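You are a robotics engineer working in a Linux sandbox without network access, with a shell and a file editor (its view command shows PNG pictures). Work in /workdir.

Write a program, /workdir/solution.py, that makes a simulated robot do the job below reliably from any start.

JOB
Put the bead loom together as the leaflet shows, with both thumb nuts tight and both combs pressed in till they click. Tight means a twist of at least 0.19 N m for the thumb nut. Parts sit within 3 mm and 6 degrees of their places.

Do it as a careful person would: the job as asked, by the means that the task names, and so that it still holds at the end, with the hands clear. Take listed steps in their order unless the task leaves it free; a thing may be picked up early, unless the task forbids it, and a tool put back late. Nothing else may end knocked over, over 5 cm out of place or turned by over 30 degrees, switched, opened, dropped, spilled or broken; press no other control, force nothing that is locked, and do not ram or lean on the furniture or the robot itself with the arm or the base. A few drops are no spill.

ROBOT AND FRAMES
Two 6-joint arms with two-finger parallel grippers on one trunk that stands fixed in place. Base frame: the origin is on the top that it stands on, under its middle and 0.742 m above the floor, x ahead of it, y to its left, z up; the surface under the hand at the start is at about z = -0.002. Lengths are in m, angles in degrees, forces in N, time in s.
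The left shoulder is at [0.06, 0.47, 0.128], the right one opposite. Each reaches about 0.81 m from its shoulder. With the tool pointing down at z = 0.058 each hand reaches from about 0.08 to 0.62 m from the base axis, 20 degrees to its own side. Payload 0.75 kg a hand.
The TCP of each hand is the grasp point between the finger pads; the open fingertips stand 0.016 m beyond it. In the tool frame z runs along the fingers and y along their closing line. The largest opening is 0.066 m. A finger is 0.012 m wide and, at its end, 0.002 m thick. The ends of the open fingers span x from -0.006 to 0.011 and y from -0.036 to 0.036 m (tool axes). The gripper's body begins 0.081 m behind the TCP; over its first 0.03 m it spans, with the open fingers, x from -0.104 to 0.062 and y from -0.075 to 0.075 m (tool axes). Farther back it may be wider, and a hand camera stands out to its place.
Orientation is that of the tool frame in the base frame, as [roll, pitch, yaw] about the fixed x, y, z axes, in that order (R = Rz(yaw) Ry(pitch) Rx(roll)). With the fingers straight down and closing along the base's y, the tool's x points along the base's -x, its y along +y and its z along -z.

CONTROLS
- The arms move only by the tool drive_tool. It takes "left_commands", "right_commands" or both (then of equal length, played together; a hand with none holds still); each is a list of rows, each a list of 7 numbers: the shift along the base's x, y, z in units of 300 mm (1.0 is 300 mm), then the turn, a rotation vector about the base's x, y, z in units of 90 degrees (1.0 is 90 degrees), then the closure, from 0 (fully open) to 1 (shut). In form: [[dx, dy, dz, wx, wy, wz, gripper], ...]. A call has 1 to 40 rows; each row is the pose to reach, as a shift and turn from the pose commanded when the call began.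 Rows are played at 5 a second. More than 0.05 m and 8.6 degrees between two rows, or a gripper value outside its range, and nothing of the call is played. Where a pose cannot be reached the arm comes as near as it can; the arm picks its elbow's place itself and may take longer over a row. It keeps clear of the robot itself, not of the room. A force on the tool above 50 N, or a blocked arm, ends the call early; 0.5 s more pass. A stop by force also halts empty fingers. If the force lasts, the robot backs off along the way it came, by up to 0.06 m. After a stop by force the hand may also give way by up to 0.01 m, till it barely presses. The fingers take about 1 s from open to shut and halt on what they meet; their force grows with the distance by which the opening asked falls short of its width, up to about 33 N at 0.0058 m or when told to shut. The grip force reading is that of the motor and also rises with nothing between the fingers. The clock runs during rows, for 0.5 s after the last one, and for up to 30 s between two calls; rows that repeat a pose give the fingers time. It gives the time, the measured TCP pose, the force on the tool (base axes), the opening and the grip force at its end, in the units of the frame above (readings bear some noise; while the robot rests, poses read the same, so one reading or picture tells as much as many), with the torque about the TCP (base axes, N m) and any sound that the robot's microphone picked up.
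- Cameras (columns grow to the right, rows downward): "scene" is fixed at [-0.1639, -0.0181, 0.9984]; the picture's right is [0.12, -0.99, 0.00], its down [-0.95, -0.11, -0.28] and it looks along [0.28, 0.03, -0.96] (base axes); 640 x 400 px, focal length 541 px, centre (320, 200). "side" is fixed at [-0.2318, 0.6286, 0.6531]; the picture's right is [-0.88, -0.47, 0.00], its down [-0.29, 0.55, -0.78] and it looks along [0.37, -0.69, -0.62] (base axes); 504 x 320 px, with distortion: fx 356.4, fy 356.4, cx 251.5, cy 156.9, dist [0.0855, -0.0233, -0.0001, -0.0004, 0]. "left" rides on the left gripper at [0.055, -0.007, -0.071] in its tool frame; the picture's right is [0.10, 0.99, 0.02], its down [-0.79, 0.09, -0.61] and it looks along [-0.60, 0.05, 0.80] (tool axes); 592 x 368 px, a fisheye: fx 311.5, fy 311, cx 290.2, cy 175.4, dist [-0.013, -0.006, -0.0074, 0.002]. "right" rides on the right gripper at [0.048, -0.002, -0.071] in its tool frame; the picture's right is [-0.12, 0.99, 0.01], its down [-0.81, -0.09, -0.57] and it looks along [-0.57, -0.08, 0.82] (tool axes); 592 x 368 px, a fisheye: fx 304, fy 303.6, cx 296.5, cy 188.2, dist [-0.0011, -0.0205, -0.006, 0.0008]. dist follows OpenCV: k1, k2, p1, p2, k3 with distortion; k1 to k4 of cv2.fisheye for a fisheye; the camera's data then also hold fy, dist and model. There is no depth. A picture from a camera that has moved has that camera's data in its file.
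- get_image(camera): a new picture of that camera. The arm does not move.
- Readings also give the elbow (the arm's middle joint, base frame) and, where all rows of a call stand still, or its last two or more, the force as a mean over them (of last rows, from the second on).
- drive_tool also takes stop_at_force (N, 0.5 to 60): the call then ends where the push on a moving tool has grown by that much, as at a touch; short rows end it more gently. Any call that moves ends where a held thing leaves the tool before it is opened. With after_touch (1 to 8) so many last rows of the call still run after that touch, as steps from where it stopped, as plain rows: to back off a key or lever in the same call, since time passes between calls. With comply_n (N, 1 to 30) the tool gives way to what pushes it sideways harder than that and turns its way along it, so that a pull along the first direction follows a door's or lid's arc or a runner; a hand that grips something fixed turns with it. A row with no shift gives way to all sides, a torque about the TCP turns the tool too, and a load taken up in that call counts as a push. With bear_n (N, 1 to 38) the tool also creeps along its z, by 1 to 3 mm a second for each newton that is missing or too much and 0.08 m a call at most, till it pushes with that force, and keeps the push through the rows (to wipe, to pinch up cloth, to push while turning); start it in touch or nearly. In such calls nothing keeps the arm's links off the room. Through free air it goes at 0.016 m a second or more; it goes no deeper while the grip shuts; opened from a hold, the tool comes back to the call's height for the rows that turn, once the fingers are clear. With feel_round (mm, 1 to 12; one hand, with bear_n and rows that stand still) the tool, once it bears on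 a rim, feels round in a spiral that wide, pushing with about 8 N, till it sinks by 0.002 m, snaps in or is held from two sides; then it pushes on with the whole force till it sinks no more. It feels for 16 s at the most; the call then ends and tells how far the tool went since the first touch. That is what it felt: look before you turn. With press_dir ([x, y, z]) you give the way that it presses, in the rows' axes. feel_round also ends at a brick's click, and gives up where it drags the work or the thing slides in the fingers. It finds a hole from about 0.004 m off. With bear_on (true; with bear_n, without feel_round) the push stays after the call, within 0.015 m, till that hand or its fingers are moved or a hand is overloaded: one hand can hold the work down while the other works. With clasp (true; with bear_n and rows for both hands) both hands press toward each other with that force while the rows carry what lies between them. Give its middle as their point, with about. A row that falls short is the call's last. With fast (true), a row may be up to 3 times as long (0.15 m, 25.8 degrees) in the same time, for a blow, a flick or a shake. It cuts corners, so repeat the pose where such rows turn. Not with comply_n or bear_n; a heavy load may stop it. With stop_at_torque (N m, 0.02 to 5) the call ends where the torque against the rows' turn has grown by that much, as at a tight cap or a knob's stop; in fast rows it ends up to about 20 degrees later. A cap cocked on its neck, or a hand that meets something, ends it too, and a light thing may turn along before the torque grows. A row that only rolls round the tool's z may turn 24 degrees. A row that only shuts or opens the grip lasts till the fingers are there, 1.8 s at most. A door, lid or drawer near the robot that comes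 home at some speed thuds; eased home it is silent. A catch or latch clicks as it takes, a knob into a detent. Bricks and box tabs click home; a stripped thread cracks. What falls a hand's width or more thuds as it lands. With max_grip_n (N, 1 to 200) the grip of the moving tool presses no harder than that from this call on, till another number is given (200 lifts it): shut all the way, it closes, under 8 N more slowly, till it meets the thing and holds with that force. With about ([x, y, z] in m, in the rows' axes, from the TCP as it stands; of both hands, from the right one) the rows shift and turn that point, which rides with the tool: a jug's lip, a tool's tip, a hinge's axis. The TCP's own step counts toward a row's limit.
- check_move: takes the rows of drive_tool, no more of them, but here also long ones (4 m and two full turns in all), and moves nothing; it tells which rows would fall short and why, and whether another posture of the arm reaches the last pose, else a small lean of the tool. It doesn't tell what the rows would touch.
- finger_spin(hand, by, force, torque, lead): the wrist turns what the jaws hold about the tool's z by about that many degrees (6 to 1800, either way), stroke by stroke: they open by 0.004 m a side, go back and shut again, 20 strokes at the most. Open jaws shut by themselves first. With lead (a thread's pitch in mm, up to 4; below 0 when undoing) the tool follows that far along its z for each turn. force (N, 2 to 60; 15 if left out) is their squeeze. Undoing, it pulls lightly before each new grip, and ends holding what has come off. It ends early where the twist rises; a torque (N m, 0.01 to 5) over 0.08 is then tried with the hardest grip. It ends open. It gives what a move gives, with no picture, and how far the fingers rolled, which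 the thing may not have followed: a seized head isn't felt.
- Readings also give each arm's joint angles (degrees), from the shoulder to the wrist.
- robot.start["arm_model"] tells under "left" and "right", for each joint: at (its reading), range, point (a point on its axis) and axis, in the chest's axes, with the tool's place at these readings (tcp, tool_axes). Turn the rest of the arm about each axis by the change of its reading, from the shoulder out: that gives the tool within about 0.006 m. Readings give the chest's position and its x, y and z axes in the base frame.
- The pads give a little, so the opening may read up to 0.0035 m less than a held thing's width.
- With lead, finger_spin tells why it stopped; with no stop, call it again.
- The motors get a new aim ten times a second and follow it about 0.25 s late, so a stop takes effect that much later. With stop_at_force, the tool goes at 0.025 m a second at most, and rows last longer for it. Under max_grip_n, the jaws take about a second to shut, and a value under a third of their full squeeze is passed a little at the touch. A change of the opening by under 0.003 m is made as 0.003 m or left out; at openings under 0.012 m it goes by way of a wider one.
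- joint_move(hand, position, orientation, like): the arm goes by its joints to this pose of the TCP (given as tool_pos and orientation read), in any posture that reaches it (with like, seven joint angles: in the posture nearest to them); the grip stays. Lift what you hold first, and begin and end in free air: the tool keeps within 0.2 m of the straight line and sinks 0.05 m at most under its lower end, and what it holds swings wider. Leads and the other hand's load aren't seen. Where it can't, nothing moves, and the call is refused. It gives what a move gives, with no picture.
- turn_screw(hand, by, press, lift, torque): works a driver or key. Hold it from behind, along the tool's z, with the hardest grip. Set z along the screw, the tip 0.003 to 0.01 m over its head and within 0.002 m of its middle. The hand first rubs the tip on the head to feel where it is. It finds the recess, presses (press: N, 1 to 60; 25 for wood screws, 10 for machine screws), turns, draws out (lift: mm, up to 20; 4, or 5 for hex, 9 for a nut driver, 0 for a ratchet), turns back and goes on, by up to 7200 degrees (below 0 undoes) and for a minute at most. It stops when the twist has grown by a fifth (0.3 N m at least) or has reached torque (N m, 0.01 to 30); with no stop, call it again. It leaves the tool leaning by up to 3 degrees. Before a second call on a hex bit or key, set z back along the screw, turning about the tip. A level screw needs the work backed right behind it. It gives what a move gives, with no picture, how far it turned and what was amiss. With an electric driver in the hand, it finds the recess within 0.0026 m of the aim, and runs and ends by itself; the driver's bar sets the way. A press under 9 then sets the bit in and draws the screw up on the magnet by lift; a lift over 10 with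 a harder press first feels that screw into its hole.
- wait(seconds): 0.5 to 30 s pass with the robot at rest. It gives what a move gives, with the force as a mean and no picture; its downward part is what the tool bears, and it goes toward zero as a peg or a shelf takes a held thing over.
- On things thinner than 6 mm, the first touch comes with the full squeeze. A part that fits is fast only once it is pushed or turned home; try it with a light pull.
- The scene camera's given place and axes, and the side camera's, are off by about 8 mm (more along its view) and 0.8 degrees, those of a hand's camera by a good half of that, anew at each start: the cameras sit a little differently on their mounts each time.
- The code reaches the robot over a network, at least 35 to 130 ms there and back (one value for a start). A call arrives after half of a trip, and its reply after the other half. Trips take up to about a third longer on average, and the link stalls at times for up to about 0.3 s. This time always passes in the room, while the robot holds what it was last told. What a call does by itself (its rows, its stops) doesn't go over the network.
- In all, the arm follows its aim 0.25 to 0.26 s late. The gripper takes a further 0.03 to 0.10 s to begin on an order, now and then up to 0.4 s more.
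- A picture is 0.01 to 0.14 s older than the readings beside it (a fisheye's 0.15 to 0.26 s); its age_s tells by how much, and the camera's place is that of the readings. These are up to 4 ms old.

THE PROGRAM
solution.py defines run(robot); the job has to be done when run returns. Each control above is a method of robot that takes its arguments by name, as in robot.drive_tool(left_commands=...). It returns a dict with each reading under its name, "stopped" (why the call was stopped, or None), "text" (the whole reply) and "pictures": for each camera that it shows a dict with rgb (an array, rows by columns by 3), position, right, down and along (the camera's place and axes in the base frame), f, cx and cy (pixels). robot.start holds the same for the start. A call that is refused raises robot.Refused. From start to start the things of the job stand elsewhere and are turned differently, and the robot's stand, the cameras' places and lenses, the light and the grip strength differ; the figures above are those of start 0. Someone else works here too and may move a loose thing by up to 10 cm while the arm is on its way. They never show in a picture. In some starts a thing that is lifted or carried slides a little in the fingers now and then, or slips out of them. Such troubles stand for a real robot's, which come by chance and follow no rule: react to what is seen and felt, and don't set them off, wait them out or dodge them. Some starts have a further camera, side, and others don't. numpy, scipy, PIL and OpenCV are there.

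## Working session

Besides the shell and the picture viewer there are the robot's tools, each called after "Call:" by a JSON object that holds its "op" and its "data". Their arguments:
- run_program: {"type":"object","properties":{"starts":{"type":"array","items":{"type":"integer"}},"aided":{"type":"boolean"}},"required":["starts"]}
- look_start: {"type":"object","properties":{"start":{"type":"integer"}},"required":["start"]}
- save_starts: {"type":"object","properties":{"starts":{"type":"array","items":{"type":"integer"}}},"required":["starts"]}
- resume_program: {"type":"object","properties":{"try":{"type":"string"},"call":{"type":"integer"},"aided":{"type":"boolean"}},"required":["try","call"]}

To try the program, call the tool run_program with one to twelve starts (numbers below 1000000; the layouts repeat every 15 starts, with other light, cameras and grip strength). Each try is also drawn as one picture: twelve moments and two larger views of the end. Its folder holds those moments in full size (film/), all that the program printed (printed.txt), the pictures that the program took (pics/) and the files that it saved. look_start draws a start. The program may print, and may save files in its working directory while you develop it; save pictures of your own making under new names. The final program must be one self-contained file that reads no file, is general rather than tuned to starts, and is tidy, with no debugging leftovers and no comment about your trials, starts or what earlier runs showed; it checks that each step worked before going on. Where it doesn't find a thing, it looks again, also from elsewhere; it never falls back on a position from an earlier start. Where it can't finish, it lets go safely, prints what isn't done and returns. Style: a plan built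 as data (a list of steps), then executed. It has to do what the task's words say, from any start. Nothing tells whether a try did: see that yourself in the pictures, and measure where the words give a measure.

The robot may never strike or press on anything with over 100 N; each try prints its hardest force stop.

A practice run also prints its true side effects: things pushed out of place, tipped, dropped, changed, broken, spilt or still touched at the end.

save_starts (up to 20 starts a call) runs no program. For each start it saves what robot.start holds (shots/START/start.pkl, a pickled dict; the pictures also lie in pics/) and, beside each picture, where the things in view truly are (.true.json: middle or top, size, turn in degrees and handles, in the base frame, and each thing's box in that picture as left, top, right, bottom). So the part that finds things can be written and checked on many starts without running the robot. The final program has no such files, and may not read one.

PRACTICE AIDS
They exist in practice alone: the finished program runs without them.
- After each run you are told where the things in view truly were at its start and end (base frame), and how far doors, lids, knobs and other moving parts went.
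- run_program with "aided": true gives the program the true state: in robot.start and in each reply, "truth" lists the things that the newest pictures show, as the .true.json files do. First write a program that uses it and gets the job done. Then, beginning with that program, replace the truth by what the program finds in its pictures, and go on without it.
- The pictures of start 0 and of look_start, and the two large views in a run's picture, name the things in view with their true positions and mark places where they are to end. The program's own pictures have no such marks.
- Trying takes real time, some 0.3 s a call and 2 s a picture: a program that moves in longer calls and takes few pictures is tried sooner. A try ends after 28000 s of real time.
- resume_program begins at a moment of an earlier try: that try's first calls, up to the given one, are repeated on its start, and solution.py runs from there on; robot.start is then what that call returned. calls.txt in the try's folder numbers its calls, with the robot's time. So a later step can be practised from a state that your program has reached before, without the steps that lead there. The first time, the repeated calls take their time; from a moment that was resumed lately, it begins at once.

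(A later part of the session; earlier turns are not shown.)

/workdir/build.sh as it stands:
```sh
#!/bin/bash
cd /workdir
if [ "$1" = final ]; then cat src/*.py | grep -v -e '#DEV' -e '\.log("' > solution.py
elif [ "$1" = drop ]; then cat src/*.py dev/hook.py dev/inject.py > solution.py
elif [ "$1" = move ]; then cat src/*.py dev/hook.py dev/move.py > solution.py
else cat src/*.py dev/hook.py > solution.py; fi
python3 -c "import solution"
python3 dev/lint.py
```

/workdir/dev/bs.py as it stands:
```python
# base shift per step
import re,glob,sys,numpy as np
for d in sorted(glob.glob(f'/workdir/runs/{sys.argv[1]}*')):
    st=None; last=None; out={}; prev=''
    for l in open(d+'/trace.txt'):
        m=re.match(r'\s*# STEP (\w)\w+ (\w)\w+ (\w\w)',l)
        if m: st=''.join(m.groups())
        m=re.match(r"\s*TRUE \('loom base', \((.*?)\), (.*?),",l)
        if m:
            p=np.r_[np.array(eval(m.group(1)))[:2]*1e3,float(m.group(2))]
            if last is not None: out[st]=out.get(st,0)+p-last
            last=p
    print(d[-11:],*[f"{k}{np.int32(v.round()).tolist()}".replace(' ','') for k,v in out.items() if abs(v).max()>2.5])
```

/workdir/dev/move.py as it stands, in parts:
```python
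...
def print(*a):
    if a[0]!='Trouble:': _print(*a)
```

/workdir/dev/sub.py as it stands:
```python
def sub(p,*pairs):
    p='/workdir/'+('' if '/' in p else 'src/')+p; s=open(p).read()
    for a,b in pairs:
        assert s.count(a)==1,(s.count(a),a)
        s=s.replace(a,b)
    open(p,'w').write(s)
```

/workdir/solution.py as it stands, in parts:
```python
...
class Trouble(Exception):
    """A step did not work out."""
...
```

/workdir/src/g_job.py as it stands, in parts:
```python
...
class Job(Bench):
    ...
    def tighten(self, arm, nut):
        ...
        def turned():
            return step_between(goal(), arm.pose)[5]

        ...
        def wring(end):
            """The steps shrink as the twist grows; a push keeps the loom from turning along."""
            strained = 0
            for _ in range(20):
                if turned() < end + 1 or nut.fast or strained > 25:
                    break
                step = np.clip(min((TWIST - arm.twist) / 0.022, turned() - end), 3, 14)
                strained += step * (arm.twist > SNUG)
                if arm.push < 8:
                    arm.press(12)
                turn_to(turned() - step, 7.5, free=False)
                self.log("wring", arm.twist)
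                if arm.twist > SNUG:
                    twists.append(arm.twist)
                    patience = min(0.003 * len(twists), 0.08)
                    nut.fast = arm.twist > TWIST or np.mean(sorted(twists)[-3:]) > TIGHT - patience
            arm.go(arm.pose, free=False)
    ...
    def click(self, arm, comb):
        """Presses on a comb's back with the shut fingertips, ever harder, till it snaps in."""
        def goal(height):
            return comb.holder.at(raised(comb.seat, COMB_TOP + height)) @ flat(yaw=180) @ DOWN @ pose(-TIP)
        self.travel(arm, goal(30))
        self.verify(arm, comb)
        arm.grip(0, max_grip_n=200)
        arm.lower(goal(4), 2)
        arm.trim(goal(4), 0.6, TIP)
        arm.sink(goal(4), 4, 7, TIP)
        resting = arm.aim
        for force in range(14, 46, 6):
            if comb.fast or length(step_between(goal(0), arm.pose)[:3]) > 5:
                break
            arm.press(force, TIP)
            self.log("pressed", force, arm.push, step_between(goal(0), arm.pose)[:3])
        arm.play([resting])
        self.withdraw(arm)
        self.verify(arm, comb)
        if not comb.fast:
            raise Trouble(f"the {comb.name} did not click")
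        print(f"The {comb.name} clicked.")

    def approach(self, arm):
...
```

Call:
{"op": "run_program", "data": {"starts": [3,10], "aided": true}}

```text
start 3: the program ran to its end; ended at 1012 s after 697 calls; force stops 0; side effects: none; picture: runs/022_start3/film.png
truly, at the start (base frame, m): loom base middle [0.194, 0.011, 0.019], turned -97.0 degrees; loom end middle [0.222, 0.254, 0.036], turned 4.0 degrees; roller middle [0.176, 0.327, 0.016], turned -86.0 degrees; loom end middle [0.198, -0.245, 0.036], turned 2.0 degrees; roller middle [0.16, -0.321, 0.016], turned -88.0 degrees; thread spool middle [0.244, -0.319, 0.026], turned -88.0 degrees; warp comb middle [0.103, 0.246, 0.017], turned 4.0 degrees; thumb nut middle [0.093, 0.321, 0.017], turned 94.0 degrees; warp comb middle [0.079, -0.248, 0.017], turned 2.0 degrees; thumb nut middle [0.077, -0.324, 0.017], turned 92.0 degrees; loom leaflet middle [0.415, -0.008, 0.127], turned -91.0 degrees; brooch back middle [0.398, 0.326, 0.033], turned -91.0 degrees; steel bench block middle [0.398, 0.326, 0.009], turned -91.0 degrees; left loom parts board middle [0.179, 0.286, 0.005], turned -86.0 degrees; right loom parts board middle [0.159, -0.28, 0.005], turned -88.0 degrees; wire jig plate middle [0.407, -0.374, 0.003], turned -91.0 degrees
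truly, at the end (base frame, m): loom base middle [0.192, 0.012, 0.019], turned -99.0 degrees; loom end middle [0.206, 0.1, 0.044], turned 81.0 degrees; roller middle [0.212, 0.142, 0.05], turned -99.0 degrees; loom end middle [0.177, -0.076, 0.044], turned -99.0 degrees; roller middle [0.171, -0.118, 0.05], turned -99.0 degrees; thread spool middle [0.192, 0.012, 0.034], turned -29.0 degrees; warp comb middle [0.207, 0.106, 0.077], turned 81.0 degrees; thumb nut middle [0.199, 0.06, 0.029], turned 62.0 degrees; warp comb middle [0.176, -0.082, 0.077], turned -99.0 degrees; thumb nut middle [0.184, -0.036, 0.029], turned 99.0 degrees; left loom parts board middle [0.179, 0.284, 0.005], turned -86.0 degrees; right loom parts board middle [0.159, -0.28, 0.005], turned -88.0 degrees; brooch back middle [0.398, 0.326, 0.033], turned -91.0 degrees; steel bench block middle [0.398, 0.326, 0.009], turned -91.0 degrees; wire jig plate middle [0.407, -0.374, 0.003], turned -91.0 degrees; loom leaflet middle [0.415, -0.008, 0.127], turned -91.0 degrees
The right nut took a twist of 0.40 N m.
The left nut took a twist of 0.34 N m.
The right comb clicked.
The left comb clicked.
The loom is together.
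real 1265

start 10: the program ran to its end; ended at 1223 s after 818 calls; force stops 0; side effects: none; picture: runs/022_start10/film.png
truly, at the start (base frame, m): loom base middle [0.162, 0.03, 0.018], turned -67.0 degrees; loom end middle [0.204, 0.261, 0.033], turned -2.0 degrees; roller middle [0.168, 0.334, 0.015], turned -92.0 degrees; loom end middle [0.179, -0.237, 0.033], turned -3.0 degrees; roller middle [0.137, -0.306, 0.015], turned -93.0 degrees; thread spool middle [0.216, -0.31, 0.024], turned -93.0 degrees; warp comb middle [0.092, 0.265, 0.016], turned -2.0 degrees; thumb nut middle [0.089, 0.337, 0.016], turned 88.0 degrees; warp comb middle [0.067, -0.232, 0.016], turned -3.0 degrees; thumb nut middle [0.059, -0.303, 0.016], turned 87.0 degrees; loom leaflet middle [0.401, 0.009, 0.127], turned -91.0 degrees; brooch back middle [0.407, 0.331, 0.029], turned -93.0 degrees; steel bench block middle [0.407, 0.331, 0.008], turned -93.0 degrees; left loom parts board middle [0.167, 0.295, 0.004], turned -92.0 degrees; right loom parts board middle [0.139, -0.267, 0.004], turned -93.0 degrees; wire jig plate middle [0.395, -0.369, 0.003], turned -93.0 degrees
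truly, at the end (base frame, m): loom base middle [0.166, 0.028, 0.018], turned -69.0 degrees; loom end middle [0.136, 0.106, 0.041], turned 112.0 degrees; roller middle [0.12, 0.143, 0.046], turned -68.0 degrees; loom end middle [0.197, -0.051, 0.041], turned -69.0 degrees; roller middle [0.212, -0.088, 0.046], turned -69.0 degrees; thread spool middle [0.166, 0.028, 0.031], turned -10.0 degrees; warp comb middle [0.133, 0.111, 0.072], turned 112.0 degrees; thumb nut middle [0.149, 0.071, 0.027], turned 18.0 degrees; warp comb middle [0.199, -0.056, 0.072], turned -69.0 degrees; thumb nut middle [0.183, -0.015, 0.027], turned 169.0 degrees; left loom parts board middle [0.167, 0.295, 0.004], turned -91.0 degrees; right loom parts board middle [0.14, -0.267, 0.004], turned -93.0 degrees; brooch back middle [0.407, 0.331, 0.029], turned -93.0 degrees; steel bench block middle [0.407, 0.331, 0.008], turned -93.0 degrees; wire jig plate middle [0.395, -0.369, 0.003], turned -93.0 degrees; loom leaflet middle [0.401, 0.009, 0.127], turned -91.0 degrees
The right nut took a twist of 0.32 N m.
The left nut took a twist of 0.73 N m.
The loom is together.
real 1589
```

```bash
cd /workdir && cat runs/022_start10/printed.txt | tail -20; ls runs/022_start10; grep -n -i "click\|crack\|thud" runs/022_start10/calls.txt | head; python3 dev/st.py 022 | cut -c1-220 | head -40; python3 dev/bs.py 022 | cut -c1-200 | head -40
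```

```text
The right nut took a twist of 0.32 N m.
The left nut took a twist of 0.73 N m.
The loom is together.
real 1589
calls.txt
film
film.png
joints.pkl
pics
printed.txt
snap.pkl
solution.py
trace.txt
10 Ren2f Len1 Rnu1 T35:32,30,28 Lnu1 T31:73,9,7 Rco1f~snap Lco1~snap Rro3ffff Lro1f(grips 2) Rsp1 | seat 0.48 look 0.58 F 23
3 Ren1 Len1f Rnu1 T24:40,25,19 Lnu1 T24:34,30,30 Rco1 C44~snap Lco1 C20~snap Rro1 Lro2ff Rsp1 | seat 0.47 look 0.57 F 42
022_start10 trnu[2,7,1] tlnu[0,-7,-2]
/022_start3 trnu[-3,-6,-2] tlnu[1,3,-1] flro[0,4,1]
```

```bash
cd /workdir && cat src/e_arm.py; cat dev/hook.py; cat dev/br.py
```

```text
# ---------------------------------------------------------------- moving

class Trouble(Exception):
    """A step did not work out."""


class Lag:
    """Learns how far each joint's aim must lie beyond its goal.

    The unknowns: the offset of the commanded pose from the reckoned one (6), the joints' friction (6),
    the sag of shoulder and elbow (2) and what is left over near the present pose (6).
    """

    def __init__(self, chain):
        self.chain, self.belief = chain, Belief()
        self.offset = self.belief.allot(np.zeros(6))
        self.belief.allot(np.r_[0.25 * JOINT_STICK + 0.03, 0.04, 0.05])
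        self.belief.mean[6:] = np.r_[JOINT_STICK, JOINT_SAG]
        self.local = self.belief.allot(np.zeros(6))
        self.restart(chain.zero)

    def terms(self, joints, wound):
        T, rates = self.chain.rates(joints)
        ways = inv(rates)
        return np.hstack([ways[:, :3], ways[:, 3:] @ T[:3, :3], np.diag(wound), np.diag(rates[2])[:, 1:3], np.eye(6)])

    def at(self, joints, wound):
        return self.terms(joints, wound) @ self.belief.mean

    def restart(self, joints):
        """The robot has taken the measured pose as its command, less most of the sag."""
        T, rates = self.chain.rates(joints)
        step = -0.7 * rates[:, 1:3] @ (rates[2, 1:3] * JOINT_SAG)
        self.belief.forget(self.offset, [3, 3, 4, 0.4, 0.4, 0.2])
        self.belief.mean[self.offset] = np.r_[step[:3], step[3:] @ T[:3, :3]]

    def learn(self, aim, joints, wound, gone):
        belief, taut = self.belief, abs(wound) == 1
        belief.forget(self.local, JOINT_WANDER, np.exp(-0.15 - length(gone) / 25))
        terms = self.terms(joints, wound)[taut]
        scatter = terms @ belief.cov @ terms.T + np.diag(0.6 * JOINT_WANDER[taut]) ** 2
        gain, limit = belief.cov @ terms.T @ inv(scatter), 0.5 + 2 * np.sqrt(np.diag(scatter))
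        belief.mean += gain @ np.clip((aim - joints)[taut] - terms @ belief.mean, -limit, limit)
        belief.cov -= gain @ terms @ belief.cov


class Arm:
    """One arm, moved in true coordinates with its joints' friction and sag allowed for."""

    def __init__(self, bench, side):
        world, start = bench.world, bench.robot.start
        self.bench, self.side, self.sign = bench, side, SIDES[side]
        self.chain = Chain(start, side)
        self.wrist = Wrist(world, self.chain)
        self.aim = self.chain.zero
        self.lag, self.wound = Lag(self.chain), np.zeros(6)
        self.opening = self.width = FULL_OPENING
        self.push = self.twist = 0
        self.load = None
        world.cameras[side] = Frame(world)
        mount = inv(self.chain.tool) @ Picture(side, start["pictures"][side]).given
        world.cameras[side].put(self.wrist, mount, [3.5, 3, 5, 0.3, 0.3, 0.35])
        self.fingers = [Frame(world, finger_shape(sign), "finger") for sign in (-1, 1)]
        world.things += self.fingers

    @property
    def pose(self):
        return self.wrist.pose

    def note(self, reply):
        rough = np.array(reply[self.side + "_joint angles"])[self.chain.used]
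        self.wrist.read(self.chain.solve(read_pose(reply, self.side), rough))
        self.width = reply[self.side + "_grip_width"] * 1000
        self.push, self.twist = reply[self.side + "_contact_force"][2], reply[self.side + "_moment"][2]
        for sign, finger in zip((-1, 1), self.fingers):
            finger.put(self.wrist, flat(y=sign * self.width / 2), [0, 0.05, 0, 0, 0, 0])

    def outward(self, point):
        """The level direction from the shoulder to a point."""
        return unit((point - self.chain.points[0]) * [1, 1, 0])

    def easy_yaw(self, point):
        x, y, _ = self.outward(point)
        return np.arctan2(y, x) / RAD + 15 * self.sign

    def strained(self, T):
        """Whether the wrist is at its limit, or the elbow far out to the side, where no camera sees the room."""
        swing, lean, _, _, bend, _ = self.wrist.joints_for(T, self.wrist.joints)
        return bend > WRIST_BEND or -UPPER_ARM * np.sin(lean * RAD) * abs(np.sin(swing * RAD)) > ELBOW_ROOM

    def tucked(self, T):
        """T, leant outward as far as it takes not to strain the arm."""
        step = np.r_[0, 0, 0, 2 * np.cross([0, 0, 1], self.outward(T[:3, 3]))]
        return next((nudged(T, k * step) for k in range(24) if not self.strained(nudged(T, k * step))), T)

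    def rows(self, aims):
        """The rows that lead from the present aim through these joint angles."""
        order, closure = self.chain.forward(self.aim)[0], float(np.clip(1 - self.opening / FULL_OPENING, 0, 1))
        steps = [step_between(order, self.chain.forward(aim)[0]) for aim in aims]
        return {self.side + "_commands": [(step / np.repeat([300, 90], 3)).tolist() + [closure] for step in steps]}

    def filled(self, aims, stride):
        """The aims after the first, with more of them where two lie too far apart for a row."""
        for a, b in zip(aims, aims[1:]):
            step = step_between(self.chain.forward(a)[0], self.chain.forward(b)[0]) / stride
            extra = int(max(length(step[:3]) / 44, length(step[3:]) / 7.8))
            yield from self.filled(np.linspace(a, b, extra + 2), stride) if extra else [b]

    def play(self, aims, **options):
        """Aims the joints at these angles in turn."""
        stride = 3 if options.get("fast") else 1
        queue = list(self.filled([self.aim] + aims, stride))
        while queue:
            turns = 90 * np.array(*self.rows(queue[:40]).values())[:, 3:6]
            fits = (length(np.diff(turns, axis=0)) < 8.4 * stride) & (length(turns[1:]) < 150)
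            batch = queue[:1 + np.cumprod(fits).sum()]
            reply = self.bench.call("drive_tool", **self.rows(batch), **options)
            self.aim, queue = batch[-1], queue[len(batch):]
            if reply["stopped"] or "feel_round" in options or "out of reach" in reply["text"]:
                self.aim, self.wound = self.wrist.joints, np.zeros(6)
                self.lag.restart(self.aim)
            if self.load and self.opening == 0 and (self.width < 1.5 or "left the tool" in reply["text"]):
                raise Trouble(f"the {self.load.name} slipped")
            if reply["stopped"] and "feel_round" not in options:
                raise Trouble(reply["stopped"])
        return reply

    def go(self, *goals, pace=30, swing=7, rest=1, free=True, using=WHOLE_ARM, point=PAD, **options):
        """Moves along straight lines by pace and swing a row; a free move also learns the arm's lag."""
        here, aims = self.pose, []
        start = joints = self.wrist.joints
        kept = ~using * (self.aim - start - self.lag.at(start, self.wound))
        for goal in goals:
            step = step_between(here, goal)
            count = int(max(length(step[:3]) / pace, length(step[3:]) / swing)) + 1
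            for i in range(count):
                before, T = joints, nudged(here, step * (i + 1) / count)
                joints = self.wrist.joints_for(T, joints, using, point)
                self.wound = using * np.clip(self.wound + 6 * (joints - before) / JOINT_STICK, -1, 1)
                aims.append(joints + kept + self.lag.at(joints, self.wound))
            here = goal
        self.play(aims + aims[-1:] * rest, **options)
        if free and self.push > 22:
            raise Trouble("the hand met something")
        if free:
            self.bench.log("short", step_between(self.pose, here)[:3])
            self.lag.learn(self.aim, self.wrist.joints, self.wound, joints - start)

    def way_to(self, goal):
        """Poses on the straight line to goal, turning the way round that the wrist allows."""
        start, end = self.wrist.joints, self.wrist.joints_for(goal, self.wrist.joints)
        end[5] = wrap(end[5])
        count = int(max(length(goal[:3, 3] - self.pose[:3, 3]) / 29, abs(end - start)[3:].max() / 6.5)) + 1
        way = []
        for share in np.linspace(0, 1, count + 1)[:-1]:
            way.append(self.chain.forward(start + share * (end - start) + self.wrist.errors)[0])
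            way[-1][:3, 3] = (1 - share) * self.pose[:3, 3] + share * goal[:3, 3]
        return way + [goal]

    def reaches(self, goal):
        if self.strained(raised(goal, 20)):
            return False
        aims = [self.wrist.joints]
        for T in [level(T, 170) for T in self.way_to(goal)[::6]] + [goal @ flat(z=-50), raised(goal, -6)]:
            aims.append(self.wrist.joints_for(self.tucked(T), aims[-1]))
        rows = self.rows([aim + self.lag.at(aim, np.zeros(6)) for aim in aims[1:]])
        return "short" not in self.bench.robot.check_move(**rows)["text"]

    def trim(self, goal, within, point=PAD):
        """Lines a point of the tool up with its place in goal; the wrist does it, as it sticks least."""
        for _ in range(5):
            miss, turn = apply(goal, point) - apply(self.pose, point), step_between(self.pose, goal)[5]
            if length(miss[:2]) < within and abs(turn) < within:
                break
            self.go(goal, using=WRIST, point=point)

    def lower(self, goal, within):
        """Comes down to goal's height, going up again first if it has come too low."""
        for _ in range(3):
            if self.pose[2, 3] < goal[2, 3]:
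                self.go(raised(goal, 10), free=False, rest=0)
            self.go(goal, pace=4)
            if abs(self.pose[2, 3] - goal[2, 3]) < within:
                break

    def sink(self, start, depth, exact=0, point=PAD):
        """Steps down from start till the hand bears; over the exact stretch the elbow, which strays most, rests."""
        for gone in np.arange(3, depth + 15, 3):
            before = self.pose[2, 3]
            using = NO_ELBOW if gone < exact else WHOLE_ARM
            self.go(raised(start, -gone), pace=2, free=False, using=using, point=point)
            self.bench.log("sink", start[2, 3] - self.pose[2, 3], (apply(self.pose, point) - apply(start, point))[:2])
            if before - self.pose[2, 3] < 1.2 and self.push > 8 or start[2, 3] - self.pose[2, 3] > depth + 2:
                break

    def press(self, force, point=PAD):
        """Leans on a point of the tool, with each joint's share such that the force goes straight down."""
        levers = self.chain.rates(self.wrist.joints + self.wrist.errors, point)[1][2]
        self.play(list(np.linspace(self.aim, self.aim - levers * JOINT_GIVE * (force - self.push), 4)[1:]))

    def grip(self, opening, **options):
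        self.opening = opening
        self.play([self.aim], **options)


# ---- development logging
import pickle as _pk, time as _tm, traceback as _tb
np.set_printoptions(suppress=True,linewidth=200,precision=2)
_T=[]; _S=[]; _G={'n':0,'truth':None,'t':0}
def _log(self,*a): _T.append('    # '+' '.join(str(np.round(x,2)) if isinstance(x,(float,np.floating)) else str(x) for x in a))
Job.log=_log
class _Rec:
    def __init__(s,r): s.r=r; s.start=r.start; s.Refused=r.Refused; s.seen={}; s.truth(r.start,True)
    def truth(s,o,quiet=False):
        for t in o.get('truth') or []:
            k=(t['name'],tuple(t['centre']),t['yaw'],t['tilt'])
            if k not in s.seen and not quiet: _T.append(f"      TRUE {k}")
            s.seen[k]=1
    def __getattr__(s,name):
        def f(**k):
            if _G['n']>1500 or _tm.time()-_G.setdefault('t0',_tm.time())>7000: raise RuntimeError('dev limit')
            _G['n']+=1; h=k.get('hand') or ('left' if 'left_commands' in k else 'right')
            a={x:(len(v) if x.endswith('commands') else v) for x,v in k.items()}
            try: o=getattr(s.r,name)(**k)
            except Exception as e: _T.append(f"{_G['n']} {name} {a} REFUSED {e}"); raise
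            if name=='get_image': _T.append(f"{_G['n']} image {k['camera']} pic {len(_S)}"); _S.append(dict(data={x:v for x,v in o['pictures'][k['camera']].items() if x!='rgb'},cam=k['camera'],fits=[]))
            elif name=='check_move': _T.append(f"{_G['n']} check {o['text'][:150]}")
            else:
                extra=[l for l in o['text'].split('\n') if not l.startswith(('time','left_','right_','chest','left joints','right joints','stopped','stops so far','hardest press'))]
                _G['t']=o.get('time',_G['t']); a=' '.join(f"{x.replace('_commands','')}={v}" for x,v in a.items())
                _T.append(f"{_G['n']} {name.replace('drive_tool','')} {a} t={o.get('time')} p={o.get(h+'_tool_pos')} F={o.get(h+'_contact_force')} Mz={o.get(h+'_moment',[0]*3)[2]} w={o.get(h+'_grip_width')} {(o['stopped'] or '').replace('; the commanded pose is now the measured one',' [sync]')} {extra or ''}")
            s.truth(o); return o
        return f
def _frames(w):
    F=list(w.things)+list(w.cameras.values())
    for f in F:
        if f.parent and f.parent not in F: F.append(f.parent)
    return F
def _state(w,cov):
    return dict(mean=w.mean.copy(),cov=np.linalg.cholesky(w.cov+1e-10*np.eye(len(w.cov)))[np.tril_indices(len(w.cov))].astype(np.float32) if cov else None,
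        frames={f.slot.start:(f.parent.slot.start if f.parent else None,f.anchor.copy(),getattr(f,'joints',None)) for f in _frames(w)})
_fit=World.fit
def _fit2(w,picture,things,*a,**k):
    first=bool(_S) and not _S[-1]['fits']; before=_state(w,first); t=_tm.time()
    m=_fit(w,picture,things,*a,**k); r=w.report
    if _S and len(_S[-1]['fits'])<4: _S[-1]['fits'].append(([f.name for f in things],before))
    if _S: _S[-1]['after']=_state(w,False)
    _T.append(f"      fit {r[0]:.2f} chi {r[3]:.0f} s={w.size:.3f} "+' '.join(f"{f.name.replace('right ','R').replace('left ','L')}:{s:.2f}/{n:.0f}" for f,s,n in zip(things,r[1],r[2]) if n>3)+f" ({_tm.time()-t:.1f}s)")
    return m
World.fit=_fit2
_J=[]; _go=Arm.go
def _go2(a,*g,**k):
    q=a.wrist.joints.copy(); r=_go(a,*g,**k); _J.append((_G['n'],a.side,k,q,a.wrist.joints.copy(),a.aim.copy(),a.wound.copy(),None)); return r
Arm.go=_go2
_run=run
def run(robot):
    t=_tm.time()
    try: _run(_Rec(robot))
    except Exception: _T.append(_tb.format_exc()); print(_T[-1][-600:])
    finally:
        open('trace.txt','w').write('\n'.join(_T)+'\n')
        st={k:v for k,v in robot.start.items() if k!='pictures'}; st['pictures']={c:{x:v for x,v in p.items() if x!='rgb'} for c,p in robot.start['pictures'].items()}
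        _pk.dump((st,_S),open('snap.pkl','wb')); _pk.dump(_J,open('joints.pkl','wb')); print('real',round(_tm.time()-t))
# brief trace: br.py run from to  -> compact
import sys,re,glob
d=sorted(glob.glob(f'/workdir/runs/*{sys.argv[1]}'))[-1]; L=re.sub(r"(, )?['\"]hardest press[^\]]*?['\"](?=[,\]])",'',open(d+'/trace.txt').read()).replace('[]','').split('\n'); opt=sys.argv[4] if len(sys.argv)>4 else ''
a=next(i for i,l in enumerate(L) if re.search(sys.argv[2],l)); b=next((i for i,l in enumerate(L) if i>a and re.search(sys.argv[3],l)),len(L))
out=[]
def nums(s): return re.sub(r'(-?\d+\.\d*)',lambda m:f'{float(m.group(1)):.1f}',re.sub(r'\s+',' ',s).replace('[ ','[').replace(' ]',']'))
for l in L[a:b]:
    s=l.strip()
    if s.startswith('# '):
        if s.startswith('# short') and 's' not in opt: continue
        if s.startswith('# at') and 'a' not in opt: continue
        out.append(('\n' if re.match('# (STEP|sweep|TROUBLE)',s) else '')+nums(s[2:]))
    elif s.startswith('TRUE'):
        m=re.match(r"TRUE \('(.*?)', \((.*?)\), (.*?), (.*?)\)",s)
        if 'T' in opt or ('B' in opt and 'base' in m.group(1)): out.append(f"<{m.group(1).split()[-1]} {','.join(str(round(float(x)*1e3)) for x in m.group(2).split(','))} {float(m.group(3)):.0f} {m.group(4)}>")
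    elif s.startswith('fit'):
        if 'f' in opt: out.append(s)
    elif ' image ' in s: out.append('P'+s.split()[-1])
    elif re.match(r'\d+ check',s): out.append('c')
    elif re.match(r'\d+ ',s):
        m=re.match(r'(\d+) +(\S+)(.*?) t=\S+ p=\[(.*?)\] F=\[(.*?)\] Mz=(\S+) w=(\S+) (.*)',s+' ')
        if not m: out.append(s[:200]); continue
        n,h,o,p,F,Mz,w,rest=m.groups(); rest=re.sub(r'stopped in row (\d+) \(\w+ hand\): ',r'STOP\1 ',rest).strip()[:90]
        if 'v' in opt: out.append(f"\n{n}:{h.split('=')[-1]}{o} ({','.join(f'{float(x)*1e3:.1f}' for x in p.split(','))}) F({','.join(f'{float(x):.0f}' for x in F.split(','))}) M{Mz} w{float(w)*1e3:.1f} {rest}")
        elif 'torque' in o: out.append(f"{n}:M{Mz} w{float(w)*1e3:.1f} {rest}".strip())
        elif 'bear' in o or rest: out.append(f"{n}:{o.strip()} F{F.split(',')[2]} {rest}".strip())
    else: out.append(s)
print(' | '.join(out))
```

```bash
cd /workdir && python3 dev/br.py 022_start10 "STEP tighten left" "STEP fit right comb" | tail -3 | cut -c1-900; python3 dev/br.py 022_start10 "STEP tighten left" "STEP fit right comb" v | tail -22 | cut -c1-200;  python3 dev/br.py 022_start10 "STEP fit right comb" "STEP fit left comb" v | tail -20 | cut -c1-220; sed -n 1,60p src/f_bench.py
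```

```text
sweep 36 3.4 [-1.2 0.4 -0.7] | spin -0.0 | spin 0.0 | spin 0.0 | spin 0.0 | spin 0.0 | P45 | look base 0.7 1 | seated 0.8 164.8 [-0.3 -0.0 1.2] | 
sweep 36 1.1 [-1.5 0.1 0.8] | wring 0.0 | wring -0.0 | wring 0.0 | wring 0.1 | wring -0.0 | wring -0.0 | wring 0.0 | wring 0.0 | wring 0.0 | wring 0.0 | wring 0.0 | wring 0.0 | wring -0.1 | wring -0.0 | wring 0.1 | wring -0.1 | wring -0.0 | wring -0.0 | wring -0.0 | wring 0.0 | wring 0.0 | wring -0.0 | wring 0.0 | wring 0.0 | wring 0.1 | wring -0.0 | wring -0.0 | wring -0.0 | wring -0.0 | wring 0.0 | P46 | look base 0.7 1 | seated 0.8 167.8 [-0.3 -0.0 0.3] | 
sweep 36 0.3 [-0.0 -1.2 -1.6] | wring 0.0 | wring -0.0 | wring -0.0 | wring -0.0 | wring 0.7 | P47 | look base 0.8 1 | seated 0.6 109.9 [-0.3 -0.0 0.4]
569:4 (147.6,68.2,37.8) F(-2,0,18) M-0.02 w22.6  | wring -0.0 | 
570:4 (147.3,68.0,37.7) F(-1,4,10) M-0.04 w22.6  | wring -0.0 | 
571:4 (146.9,67.8,37.4) F(-1,6,11) M-0.02 w22.6  | wring -0.0 | 
572:4 (146.4,67.8,37.3) F(1,2,9) M-0.01 w22.6  | wring -0.0 | 
573:2 (146.3,67.6,37.3) F(1,5,10) M0.01 w22.6  | wring 0.0 | 
574:2 (146.3,67.4,37.3) F(-1,3,1) M0.03 w22.6  | 
575:1 (146.2,66.5,37.3) F(0,0,-1) M0.02 w32.0  | 
576:3 fast=True (147.5,65.6,37.4) F(-1,2,-2) M-0.01 w32.0  | P46 | look base 0.7 1 | seated 0.8 167.8 [-0.3 -0.0 0.3] | 
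sweep 36 0.3 [-0.0 -1.2 -1.6] | 
578:3 fast=True (149.3,69.0,37.4) F(-1,2,-1) M0.01 w32.0  | 
579:1 max_grip_n=200 (149.3,69.0,37.4) F(-1,-4,0) M-0.06 w22.6  | 
580:3 (149.3,69.0,37.4) F(0,-3,9) M-0.01 w22.6  | 
581:4 (149.0,68.5,37.3) F(1,-5,14) M0.02 w22.6  | wring 0.0 | 
582:4 (148.8,68.0,37.0) F(0,-4,13) M-0.01 w22.6  | wring -0.0 | 
583:4 (148.3,67.8,36.9) F(1,-0,8) M-0.04 w22.6  | wring -0.0 | 
584:4 (147.8,67.7,37.0) F(2,-3,7) M-0.02 w22.6  | wring -0.0 | 
585:3 (147.7,67.7,37.0) F(1,-3,14) M0.01 w22.6  | 
586:4 (147.3,68.5,37.1) F(4,-5,15) M0.73 w22.6  | wring 0.7 | 
587:2 (147.4,68.5,37.1) F(1,-1,2) M-0.04 w22.6  | 
588:1 (143.6,69.1,37.4) F(-4,3,4) M-0.01 w32.0  | 
589:8 (144.7,69.2,95.6) F(1,-0,-6) M0.02 w32.8  | 
590:1 (144.9,69.5,96.3) F(-0,-0,-5) M0.02 w65.5  | P47 | look base 0.8 1 | seated 0.6 109.9 [-0.3 -0.0 0.4]
600:1 max_grip_n=200 (76.2,-236.6,30.8) F(-1,1,4) M-0.08 w3.5  | 
601:5 (77.0,-236.5,45.7) F(-1,-0,-8) M-0.03 w3.5  | 
602:3 (77.4,-236.4,58.2) F(-1,-0,-7) M-0.07 w3.5  | P50 | look 0.8 1 | look right comb 0.7 1 | in hand [-0.0 0.0 0.1 -0.2 0.4 0.5] | c | chose 0.7 22.9 0.5 0.0 | c | chose 0.7 22.9 0.5 0.0 | 
606:20 (212.1,-65.4,106.0) F(-2,-4,1) M0.01 w3.5  | P51 | look base 0.7 1 | look right comb 0.8 1 | 
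608:5 (207.9,-59.4,107.9) F(1,2,3) M0.07 w3.5  | 
609:4 (207.6,-60.0,98.6) F(1,3,4) M0.01 w3.5  | P52 | look base 0.7 1 | look right comb 0.8 1 | hover [0.5 1.0 10.6 0.2 -0.0 -0.1] | 
611:2 (207.2,-59.3,98.4) F(-0,1,-0) M0.01 w3.5  | 
612:2 (206.6,-61.9,98.5) F(-2,-3,-2) M-0.05 w3.5  | 
613:2 (208.0,-60.2,98.5) F(1,3,2) M-0.03 w3.5  | 
614:2 (207.5,-60.1,98.4) F(-0,0,-0) M0.0 w3.5  | 
615:2 (205.7,-61.7,98.6) F(-3,-5,-2) M0.01 w3.5  | trimmed [-1.7 -1.0 10.6 -0.3 0.6 -0.1] | 
616:3 (207.8,-60.5,95.5) F(1,-2,2) M-0.03 w3.5  | sink 3.1 [0.6 0.2] | 
617:3 (207.7,-60.2,93.1) F(-0,-1,4) M-0.05 w3.5  | sink 5.6 [0.5 0.4] | 
618:3 (207.8,-60.2,91.8) F(-1,-3,6) M0.01 w3.5  | sink 6.9 [0.6 0.3] | 
619:4 (207.8,-60.5,91.5) F(2,8,10) M-0.05 w3.5  | sink 7.0 [0.7 0.4] | touch [0.7 0.4 3.5 0.2 -0.1 0.1] | 
620:5 bear_n=4 feel_round=3 press_dir=[0, 0, -1] (207.4,-61.1,86.5) F(-1,-1,-0) M0.03 w3.5 STOP5 it sank and bears again, or is held from two sides [sync] ['the right tool went sinc | felt [0.4 0.1 -1.4 0.8 -0.4 -0.0] | 
621:3 (207.4,-61.2,86.6) F(0,1,10) M-0.02 w3.5  | sink -0.1 [0.0 -0.1] | down [0.5 -0.0 -1.3 0.8 -0.5 -0.0] | P53 | look base 0.7 1 | look right comb 0.7 1 | seen [-0.4 -0.5 -0.6 0.3 0.6 -0.0] | 
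623:1 (207.7,-60.8,85.6) F(1,1,4) M-0.02 w13.7  | 
624:6 (208.4,-61.0,119.5) F(1,-1,-6) M-0.01 w13.7  | 
625:1 (208.6,-60.5,121.3) F(2,3,-3) M0.0 w65.9  | P54 | look base 0.7 1 | seated 0.7 172.7 [0.4 -0.4 0.4]


# ---------------------------------------------------------------- finding things

CELL = 2.5
GRID = np.dstack(np.meshgrid(np.arange(-100, 450, CELL), np.arange(-500, 500, CELL), indexing="ij"))


def cells(points):
    """The cells of the table's plan that lie under these points."""
    return np.int32(np.clip((points[..., :2] - GRID[0, 0]) / CELL + 0.5, 0, np.subtract(GRID.shape[:2], 1)))


class Sighting(NamedTuple):
    merit: float
    rest: Rest = None
    pose: np.ndarray = None
    middle: np.ndarray = None


class Bench:
    """The robot, its cameras and the things in front of it."""

    def __init__(self, robot):
        self.robot, self.world = robot, World()
        self.arms = {side: Arm(self, side) for side in SIDES}
        for arm in self.arms.values():
            arm.note(robot.start)
        self.table = Frame(self.world)
        self.table.put(None, flat(z=-3), [0, 0, 5, 0, 0, 0])
        self.base = self.add("base", base_shape(), [Rest(180)])
        self.boards = {side: self.add(side + " board", board_shape(sign), [Rest(180)]) for side, sign in SIDES.items()}
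        self.parts = {}
        for side, (name, kind) in itertools.product(SIDES, KINDS.items()):
            if name != "spool" or side == "right":
                part = self.parts[side, name] = self.add(f"{side} {name}", kind.shape, kind.rests)
                part.holder = self.base if kind.holder == "base" else self.parts[side, kind.holder]
                part.seat = flat(yaw=180 * (kind.holder == "base" and side == "right")) @ flat(*kind.seat)
                part.home = flat(*np.multiply(kind.home, [1, SIDES[side], 1, 1]))
                part.kind, part.seated, part.fast = kind, False, False
        self.world.cameras["scene"] = Frame(self.world)
        self.leaflet = Frame(self.world, leaflet_shape(), "leaflet")

    def add(self, name, shape, rests):
        thing = Frame(self.world, shape, name, sized=True)
        thing.rests, thing.rest = rests, rests[0]
        self.world.things.append(thing)
        return thing

    def call(self, control, **arguments):
        """Uses a control, takes the readings and listens for a comb snapping in or popping out."""
        reply = getattr(self.robot, control)(**arguments)
        for side, arm in self.arms.items():
            arm.note(reply)
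            for sound in re.findall(r"\b(?:snap|pop)\b", reply["text"].partition("heard:")[2]):
                if side + "_commands" in arguments:
                    self.parts[side, "comb"].fast = sound == "snap"
        return reply

    def picture(self, camera):
```

```bash
cd /workdir && for d in runs/01[2-9]_* runs/02*; do [ -f $d/trace.txt ] && grep -h "# wring" $d/trace.txt | awk '{print $3}' | sort -g | tail -1; done | sort -g | tr '\n' ' '; echo; grep -l -i "crack" runs/*/trace.txt | head; cat dev/st.py | head -40
```

```text
0.3 0.31 0.32 0.33 0.33 0.35 0.36 0.37 0.38 0.38 0.38 0.38 0.39 0.39 0.39 0.39 0.4 0.4 0.4 0.4 0.41 0.41 0.41 0.42 0.42 0.44 0.45 0.45 0.45 0.46 0.46 0.48 0.52 0.73 
import sys,re,glob,numpy as np
for d in sorted(glob.glob(f'/workdir/runs/{sys.argv[1]}*')):
    T=open(d+'/trace.txt').read(); out=[]
    for blk in T.split('# STEP ')[1:]:
        a,side,part=blk.split('\n')[0].split(); s=f"{side[0].upper()}{part[:2]}"
        if a=='fit':
            s+=f"{blk.count('# hover')}"+'f'*blk.count('# felt')
            m=re.search(r'# in hand \[(.*?)\]',blk)
            if m:
                v=np.array(m.group(1).split(),float)
                if max(abs(v[:3]))>3 or max(abs(v[3:]))>4: s+=f"(slid {v.round().astype(int).tolist()})"
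            n=len(re.findall('max_grip_n',blk))
            if n>1: s+=f'(grips {n})'
        if a=='tighten':
            w=sorted(float(x) for x in re.findall(r'# wring (\S+)',blk)); s=f"T{len(re.findall('# at',blk))}:"+','.join(f"{x*100:.0f}" for x in w[:-4:-1])
        if a=='click': s='C'+(re.findall(r'# pressed (\d+)',blk) or [''])[-1]
        s+=''.join('~'+x[:22] for x in re.findall(r"heard: ([^'\"]*)",blk))
        s+=''.join(' !'+x[:60]+'!' for x in re.findall(r'# TROUBLE (?:the )?(.*)',blk))
        if '# FOUND' in blk: s='found>'+s
        if '# BERTH' in blk: s='berth>'+s
        out.append(s)
    se=[float(a) for a,b in re.findall(r'# seated (\S+) (\S+)',T) if float(b)>20]; lk=[float(a) for a in re.findall(r'# look \w[\w ]* (\S+\.\S+) \d',T)]
    F=max(np.linalg.norm(np.array(x.split(','),float)) for x in re.findall(r'F=\[(.*?)\]',T))
    print(d.split('start')[-1],' '.join(out),f"| seat {min(se or [0])} look {min(lk)} F {F:.0f}")
```

```bash
cd /workdir/dev && cat > /tmp/e.py <<'EOF'
from sub import sub
sub('g_job.py',
('turned() - end), 3, 14)','turned() - end), 3, 10)'),
('''            raise Trouble(f"the {comb.name} did not click")
        print(f"The {comb.name} clicked.")
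''','''            raise Trouble(f"the {comb.name} did not click")
'''))
sub('f_bench.py',
('''                    self.parts[side, "comb"].fast = sound == "snap"
''','''                    self.parts[side, "comb"].fast = sound == "snap"
                    print(f"Heard the {side} comb {sound}.")
'''))
EOF
PYTHONPATH=. python3 /tmp/e.py; cd .. && ./build.sh final && awk 'length>120 {print FILENAME":"FNR": "$0}' solution.py; wc -l solution.py; rm -rf old/src23; cp -r src old/src23; grep -n "open(\|DEV\|\.log(" solution.py
```

```text
undefined {'findall', '_replace'} set() unused {'tighten', 'click', '__str__'} set()
1733 solution.py
1108:        tint = np.log(colours + 12) @ np.float32([1, 0, -1])
1168:                merit = (merit + share) / 2 + 0.3 * np.log(0.7 * met / girth) - doubt - 0.5 * unlikely.mean()
1178:        colour = np.log(picture.sample(cv2.GaussianBlur(picture.rgb, (0, 0), 1), pixels.reshape(GRID.shape)) + 12)
```

Call:
{"op": "run_program", "data": {"starts": [51,52,53,54]}}

```text
start 51: the program ran to its end; ended at 1314 s after 874 calls; force stops 0; side effects: none; picture: runs/023_start51/film.png
truly, at the start (base frame, m): loom base middle [0.118, 0.021, 0.025], turned -86.0 degrees; loom end middle [0.203, 0.245, 0.043], turned 0.0 degrees; roller middle [0.16, 0.327, 0.021], turned -90.0 degrees; loom end middle [0.217, -0.225, 0.043], turned 0.0 degrees; roller middle [0.173, -0.307, 0.021], turned -90.0 degrees; thread spool middle [0.263, -0.307, 0.032], turned -90.0 degrees; warp comb middle [0.075, 0.245, 0.022], turned 0.0 degrees; thumb nut middle [0.07, 0.327, 0.022], turned 90.0 degrees; warp comb middle [0.089, -0.224, 0.022], turned 0.0 degrees; thumb nut middle [0.083, -0.306, 0.022], turned 90.0 degrees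; loom leaflet middle [0.417, 0.011, 0.131], turned -90.0 degrees; brooch back middle [0.388, 0.351, 0.031], turned -90.0 degrees; steel bench block middle [0.388, 0.351, 0.011], turned -90.0 degrees; left loom parts board middle [0.16, 0.282, 0.009], turned -90.0 degrees; right loom parts board middle [0.174, -0.262, 0.009], turned -90.0 degrees; wire jig plate middle [0.408, -0.349, 0.005], turned -90.0 degrees
truly, at the end (base frame, m): loom base middle [0.112, 0.029, 0.025], turned -89.0 degrees; loom end middle [0.111, 0.125, 0.051], turned 91.0 degrees; roller middle [0.11, 0.171, 0.057], turned -89.0 degrees; loom end middle [0.114, -0.068, 0.051], turned -89.0 degrees; roller middle [0.115, -0.115, 0.057], turned -89.0 degrees; thread spool middle [0.112, 0.029, 0.04], turned -32.0 degrees; warp comb middle [0.11, 0.132, 0.087], turned 91.0 degrees; thumb nut middle [0.111, 0.082, 0.035], turned 142.0 degrees; warp comb middle [0.114, -0.075, 0.087], turned -89.0 degrees; thumb nut middle [0.113, -0.024, 0.035], turned -176.0 degrees; right loom parts board middle [0.174, -0.262, 0.009], turned -90.0 degrees; left loom parts board middle [0.16, 0.283, 0.009], turned -90.0 degrees; brooch back middle [0.388, 0.351, 0.031], turned -90.0 degrees; steel bench block middle [0.388, 0.351, 0.011], turned -90.0 degrees; wire jig plate middle [0.408, -0.349, 0.005], turned -90.0 degrees; loom leaflet middle [0.417, 0.011, 0.131], turned -90.0 degrees
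The right nut took a twist of 0.32 N m.
The left nut took a twist of 0.32 N m.
Heard the right comb snap.
Heard the left comb snap.
The loom is together.

start 52: the program ran to its end; ended at 1046 s after 712 calls; force stops 0; side effects: none; picture: runs/023_start52/film.png
truly, at the start (base frame, m): loom base middle [0.157, 0.025, 0.022], turned -107.0 degrees; loom end middle [0.171, 0.262, 0.039], turned 8.0 degrees; roller middle [0.12, 0.331, 0.019], turned -82.0 degrees; loom end middle [0.216, -0.216, 0.039], turned 5.0 degrees; roller middle [0.182, -0.296, 0.019], turned -85.0 degrees; thread spool middle [0.266, -0.289, 0.029], turned -85.0 degrees; warp comb middle [0.053, 0.245, 0.02], turned 8.0 degrees; thumb nut middle [0.037, 0.319, 0.02], turned 98.0 degrees; warp comb middle [0.097, -0.227, 0.02], turned 5.0 degrees; thumb nut middle [0.099, -0.303, 0.02], turned 95.0 degrees; loom leaflet middle [0.41, 0.069, 0.13], turned -87.0 degrees; brooch back middle [0.366, 0.37, 0.034], turned -86.0 degrees; steel bench block middle [0.366, 0.37, 0.011], turned -86.0 degrees; right loom parts board middle [0.179, -0.254, 0.007], turned -85.0 degrees; wire jig plate middle [0.43, -0.327, 0.005], turned -86.0 degrees; left loom parts board middle [0.126, 0.29, 0.007], turned -82.0 degrees
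truly, at the end (base frame, m): loom base middle [0.158, 0.032, 0.022], turned -111.0 degrees; loom end middle [0.19, 0.116, 0.046], turned 70.0 degrees; roller middle [0.206, 0.156, 0.052], turned -110.0 degrees; loom end middle [0.127, -0.052, 0.046], turned -110.0 degrees; roller middle [0.113, -0.092, 0.052], turned -110.0 degrees; thread spool middle [0.158, 0.032, 0.037], turned -40.0 degrees; warp comb middle [0.192, 0.122, 0.08], turned 70.0 degrees; thumb nut middle [0.176, 0.078, 0.032], turned -20.0 degrees; warp comb middle [0.125, -0.058, 0.08], turned -110.0 degrees; thumb nut middle [0.141, -0.014, 0.032], turned 10.0 degrees; right loom parts board middle [0.178, -0.254, 0.007], turned -85.0 degrees; left loom parts board middle [0.127, 0.292, 0.007], turned -81.0 degrees; brooch back middle [0.366, 0.37, 0.034], turned -86.0 degrees; steel bench block middle [0.366, 0.37, 0.011], turned -86.0 degrees; loom leaflet middle [0.41, 0.069, 0.13], turned -87.0 degrees; wire jig plate middle [0.43, -0.327, 0.005], turned -86.0 degrees
The right nut took a twist of 0.32 N m.
The left nut took a twist of 0.35 N m.
Heard the right comb snap.
Heard the left comb snap.
The loom is together.

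start 53: the program ran to its end; ended at 1184 s after 820 calls; force stops 0; side effects: none; picture: runs/023_start53/film.png
truly, at the start (base frame, m): loom base middle [0.169, -0.032, 0.014], turned -113.0 degrees; loom end middle [0.186, 0.255, 0.03], turned 1.0 degrees; roller middle [0.146, 0.326, 0.011], turned -89.0 degrees; loom end middle [0.16, -0.243, 0.03], turned -5.0 degrees; roller middle [0.116, -0.312, 0.011], turned -95.0 degrees; thread spool middle [0.196, -0.319, 0.021], turned -95.0 degrees; warp comb middle [0.072, 0.252, 0.012], turned 1.0 degrees; thumb nut middle [0.066, 0.324, 0.012], turned 91.0 degrees; warp comb middle [0.047, -0.234, 0.012], turned -5.0 degrees; thumb nut middle [0.036, -0.306, 0.012], turned 85.0 degrees; loom leaflet middle [0.411, 0.025, 0.123], turned -89.0 degrees; brooch back middle [0.407, 0.316, 0.025], turned -95.0 degrees; steel bench block middle [0.407, 0.316, 0.004], turned -95.0 degrees; right loom parts board middle [0.119, -0.273, 0.0], turned -95.0 degrees; wire jig plate middle [0.371, -0.383, -0.001], turned -95.0 degrees; left loom parts board middle [0.147, 0.287, 0.0], turned -89.0 degrees
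truly, at the end (base frame, m): loom base middle [0.168, -0.031, 0.014], turned -117.0 degrees; loom end middle [0.207, 0.046, 0.038], turned 63.0 degrees; roller middle [0.226, 0.082, 0.043], turned -117.0 degrees; loom end middle [0.129, -0.107, 0.038], turned -117.0 degrees; roller middle [0.11, -0.143, 0.043], turned -117.0 degrees; thread spool middle [0.167, -0.03, 0.028], turned -67.0 degrees; warp comb middle [0.209, 0.051, 0.07], turned 63.0 degrees; thumb nut middle [0.189, 0.011, 0.023], turned -52.0 degrees; warp comb middle [0.126, -0.112, 0.07], turned -117.0 degrees; thumb nut middle [0.146, -0.073, 0.023], turned -31.0 degrees; left loom parts board middle [0.147, 0.286, 0.0], turned -89.0 degrees; right loom parts board middle [0.119, -0.274, 0.0], turned -95.0 degrees; brooch back middle [0.407, 0.316, 0.025], turned -95.0 degrees; steel bench block middle [0.407, 0.316, 0.004], turned -95.0 degrees; wire jig plate middle [0.371, -0.383, -0.001], turned -95.0 degrees; loom leaflet middle [0.411, 0.025, 0.123], turned -89.0 degrees
The right nut took a twist of 0.39 N m.
The left nut took a twist of 0.38 N m.
Heard the right comb snap.
Heard the left comb snap.
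The loom is together.

start 54: the program ran to its end; ended at 1255 s after 846 calls; force stops 0; side effects: none; picture: runs/023_start54/film.png
truly, at the start (base frame, m): loom base middle [0.17, -0.005, 0.023], turned -66.0 degrees; loom end middle [0.157, 0.253, 0.039], turned 13.0 degrees; roller middle [0.1, 0.318, 0.02], turned -77.0 degrees; loom end middle [0.195, -0.239, 0.039], turned 6.0 degrees; roller middle [0.162, -0.318, 0.02], turned -84.0 degrees; thread spool middle [0.246, -0.31, 0.03], turned -84.0 degrees; warp comb middle [0.041, 0.226, 0.021], turned 13.0 degrees; thumb nut middle [0.019, 0.299, 0.021], turned 103.0 degrees; warp comb middle [0.076, -0.251, 0.021], turned 6.0 degrees; thumb nut middle [0.079, -0.327, 0.021], turned 96.0 degrees; loom leaflet middle [0.385, 0.0, 0.131], turned -82.0 degrees; wire jig plate middle [0.426, -0.341, 0.006], turned -84.0 degrees; right loom parts board middle [0.158, -0.277, 0.008], turned -84.0 degrees; brooch back middle [0.336, 0.354, 0.032], turned -84.0 degrees; steel bench block middle [0.336, 0.354, 0.011], turned -84.0 degrees; left loom parts board middle [0.11, 0.278, 0.008], turned -77.0 degrees
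truly, at the end (base frame, m): loom base middle [0.174, -0.011, 0.023], turned -75.0 degrees; loom end middle [0.151, 0.075, 0.047], turned 104.0 degrees; roller middle [0.141, 0.117, 0.053], turned -76.0 degrees; loom end middle [0.197, -0.098, 0.047], turned -75.0 degrees; roller middle [0.208, -0.139, 0.053], turned -75.0 degrees; thread spool middle [0.174, -0.011, 0.037], turned -2.0 degrees; warp comb middle [0.15, 0.081, 0.081], turned 104.0 degrees; thumb nut middle [0.162, 0.037, 0.032], turned -6.0 degrees; warp comb middle [0.198, -0.104, 0.081], turned -75.0 degrees; thumb nut middle [0.187, -0.059, 0.032], turned 16.0 degrees; right loom parts board middle [0.158, -0.278, 0.008], turned -84.0 degrees; left loom parts board middle [0.11, 0.277, 0.008], turned -76.0 degrees; brooch back middle [0.336, 0.354, 0.032], turned -84.0 degrees; steel bench block middle [0.336, 0.354, 0.011], turned -84.0 degrees; wire jig plate middle [0.426, -0.341, 0.006], turned -84.0 degrees; loom leaflet middle [0.385, 0.0, 0.131], turned -82.0 degrees
Trouble: the right end is not where it was
The right nut took a twist of 0.39 N m.
The left nut took a twist of 0.39 N m.
Heard the right comb snap.
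Heard the left comb snap.
Trouble: the hand met something
The loom is together.
```

```bash
cd /workdir && ls runs/023_start54; head -c 600 runs/023_start54/calls.txt; echo; cat runs/023_start54/printed.txt; ls runs/023_start54/pics | wc -l; ls runs/023_start54/film
```

```text
calls.txt
film
film.png
pics
printed.txt
solution.py
1 5.1 s drive_tool
2 5.2 s get_image
3 8.7 s drive_tool
4 8.8 s get_image
5 11.4 s drive_tool
6 11.5 s check_move
7 14.8 s drive_tool
8 14.8 s get_image
9 19.2 s drive_tool
10 20.0 s drive_tool
11 22.8 s drive_tool
12 22.9 s get_image
13 25.9 s drive_tool
14 26.0 s get_image
15 45.7 s drive_tool
16 45.8 s get_image
17 55.4 s drive_tool
18 55.5 s get_image
19 62.3 s check_move
20 65.5 s drive_tool
21 65.5 s get_image
22 67.3 s drive_tool
23 67.4 s get_image
24 68.8 s drive_tool
25 70.4 s drive_tool
26 71.4 s drive_tool
27 72.5 s drive_tool
28 74.1 s drive_tool
29 75.3 s drive_tool
30 75.3 s get
Trouble: the right end is not where it was
The right nut took a twist of 0.39 N m.
The left nut took a twist of 0.39 N m.
Heard the right comb snap.
Heard the left comb snap.
Trouble: the hand met something
The loom is together.
206
00_0s.png
01_55s.png
02_91s.png
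03_146s.png
04_207s.png
05_289s.png
06_445s.png
07_610s.png
08_790s.png
09_925s.png
10_1084s.png
11_1255s.png
```

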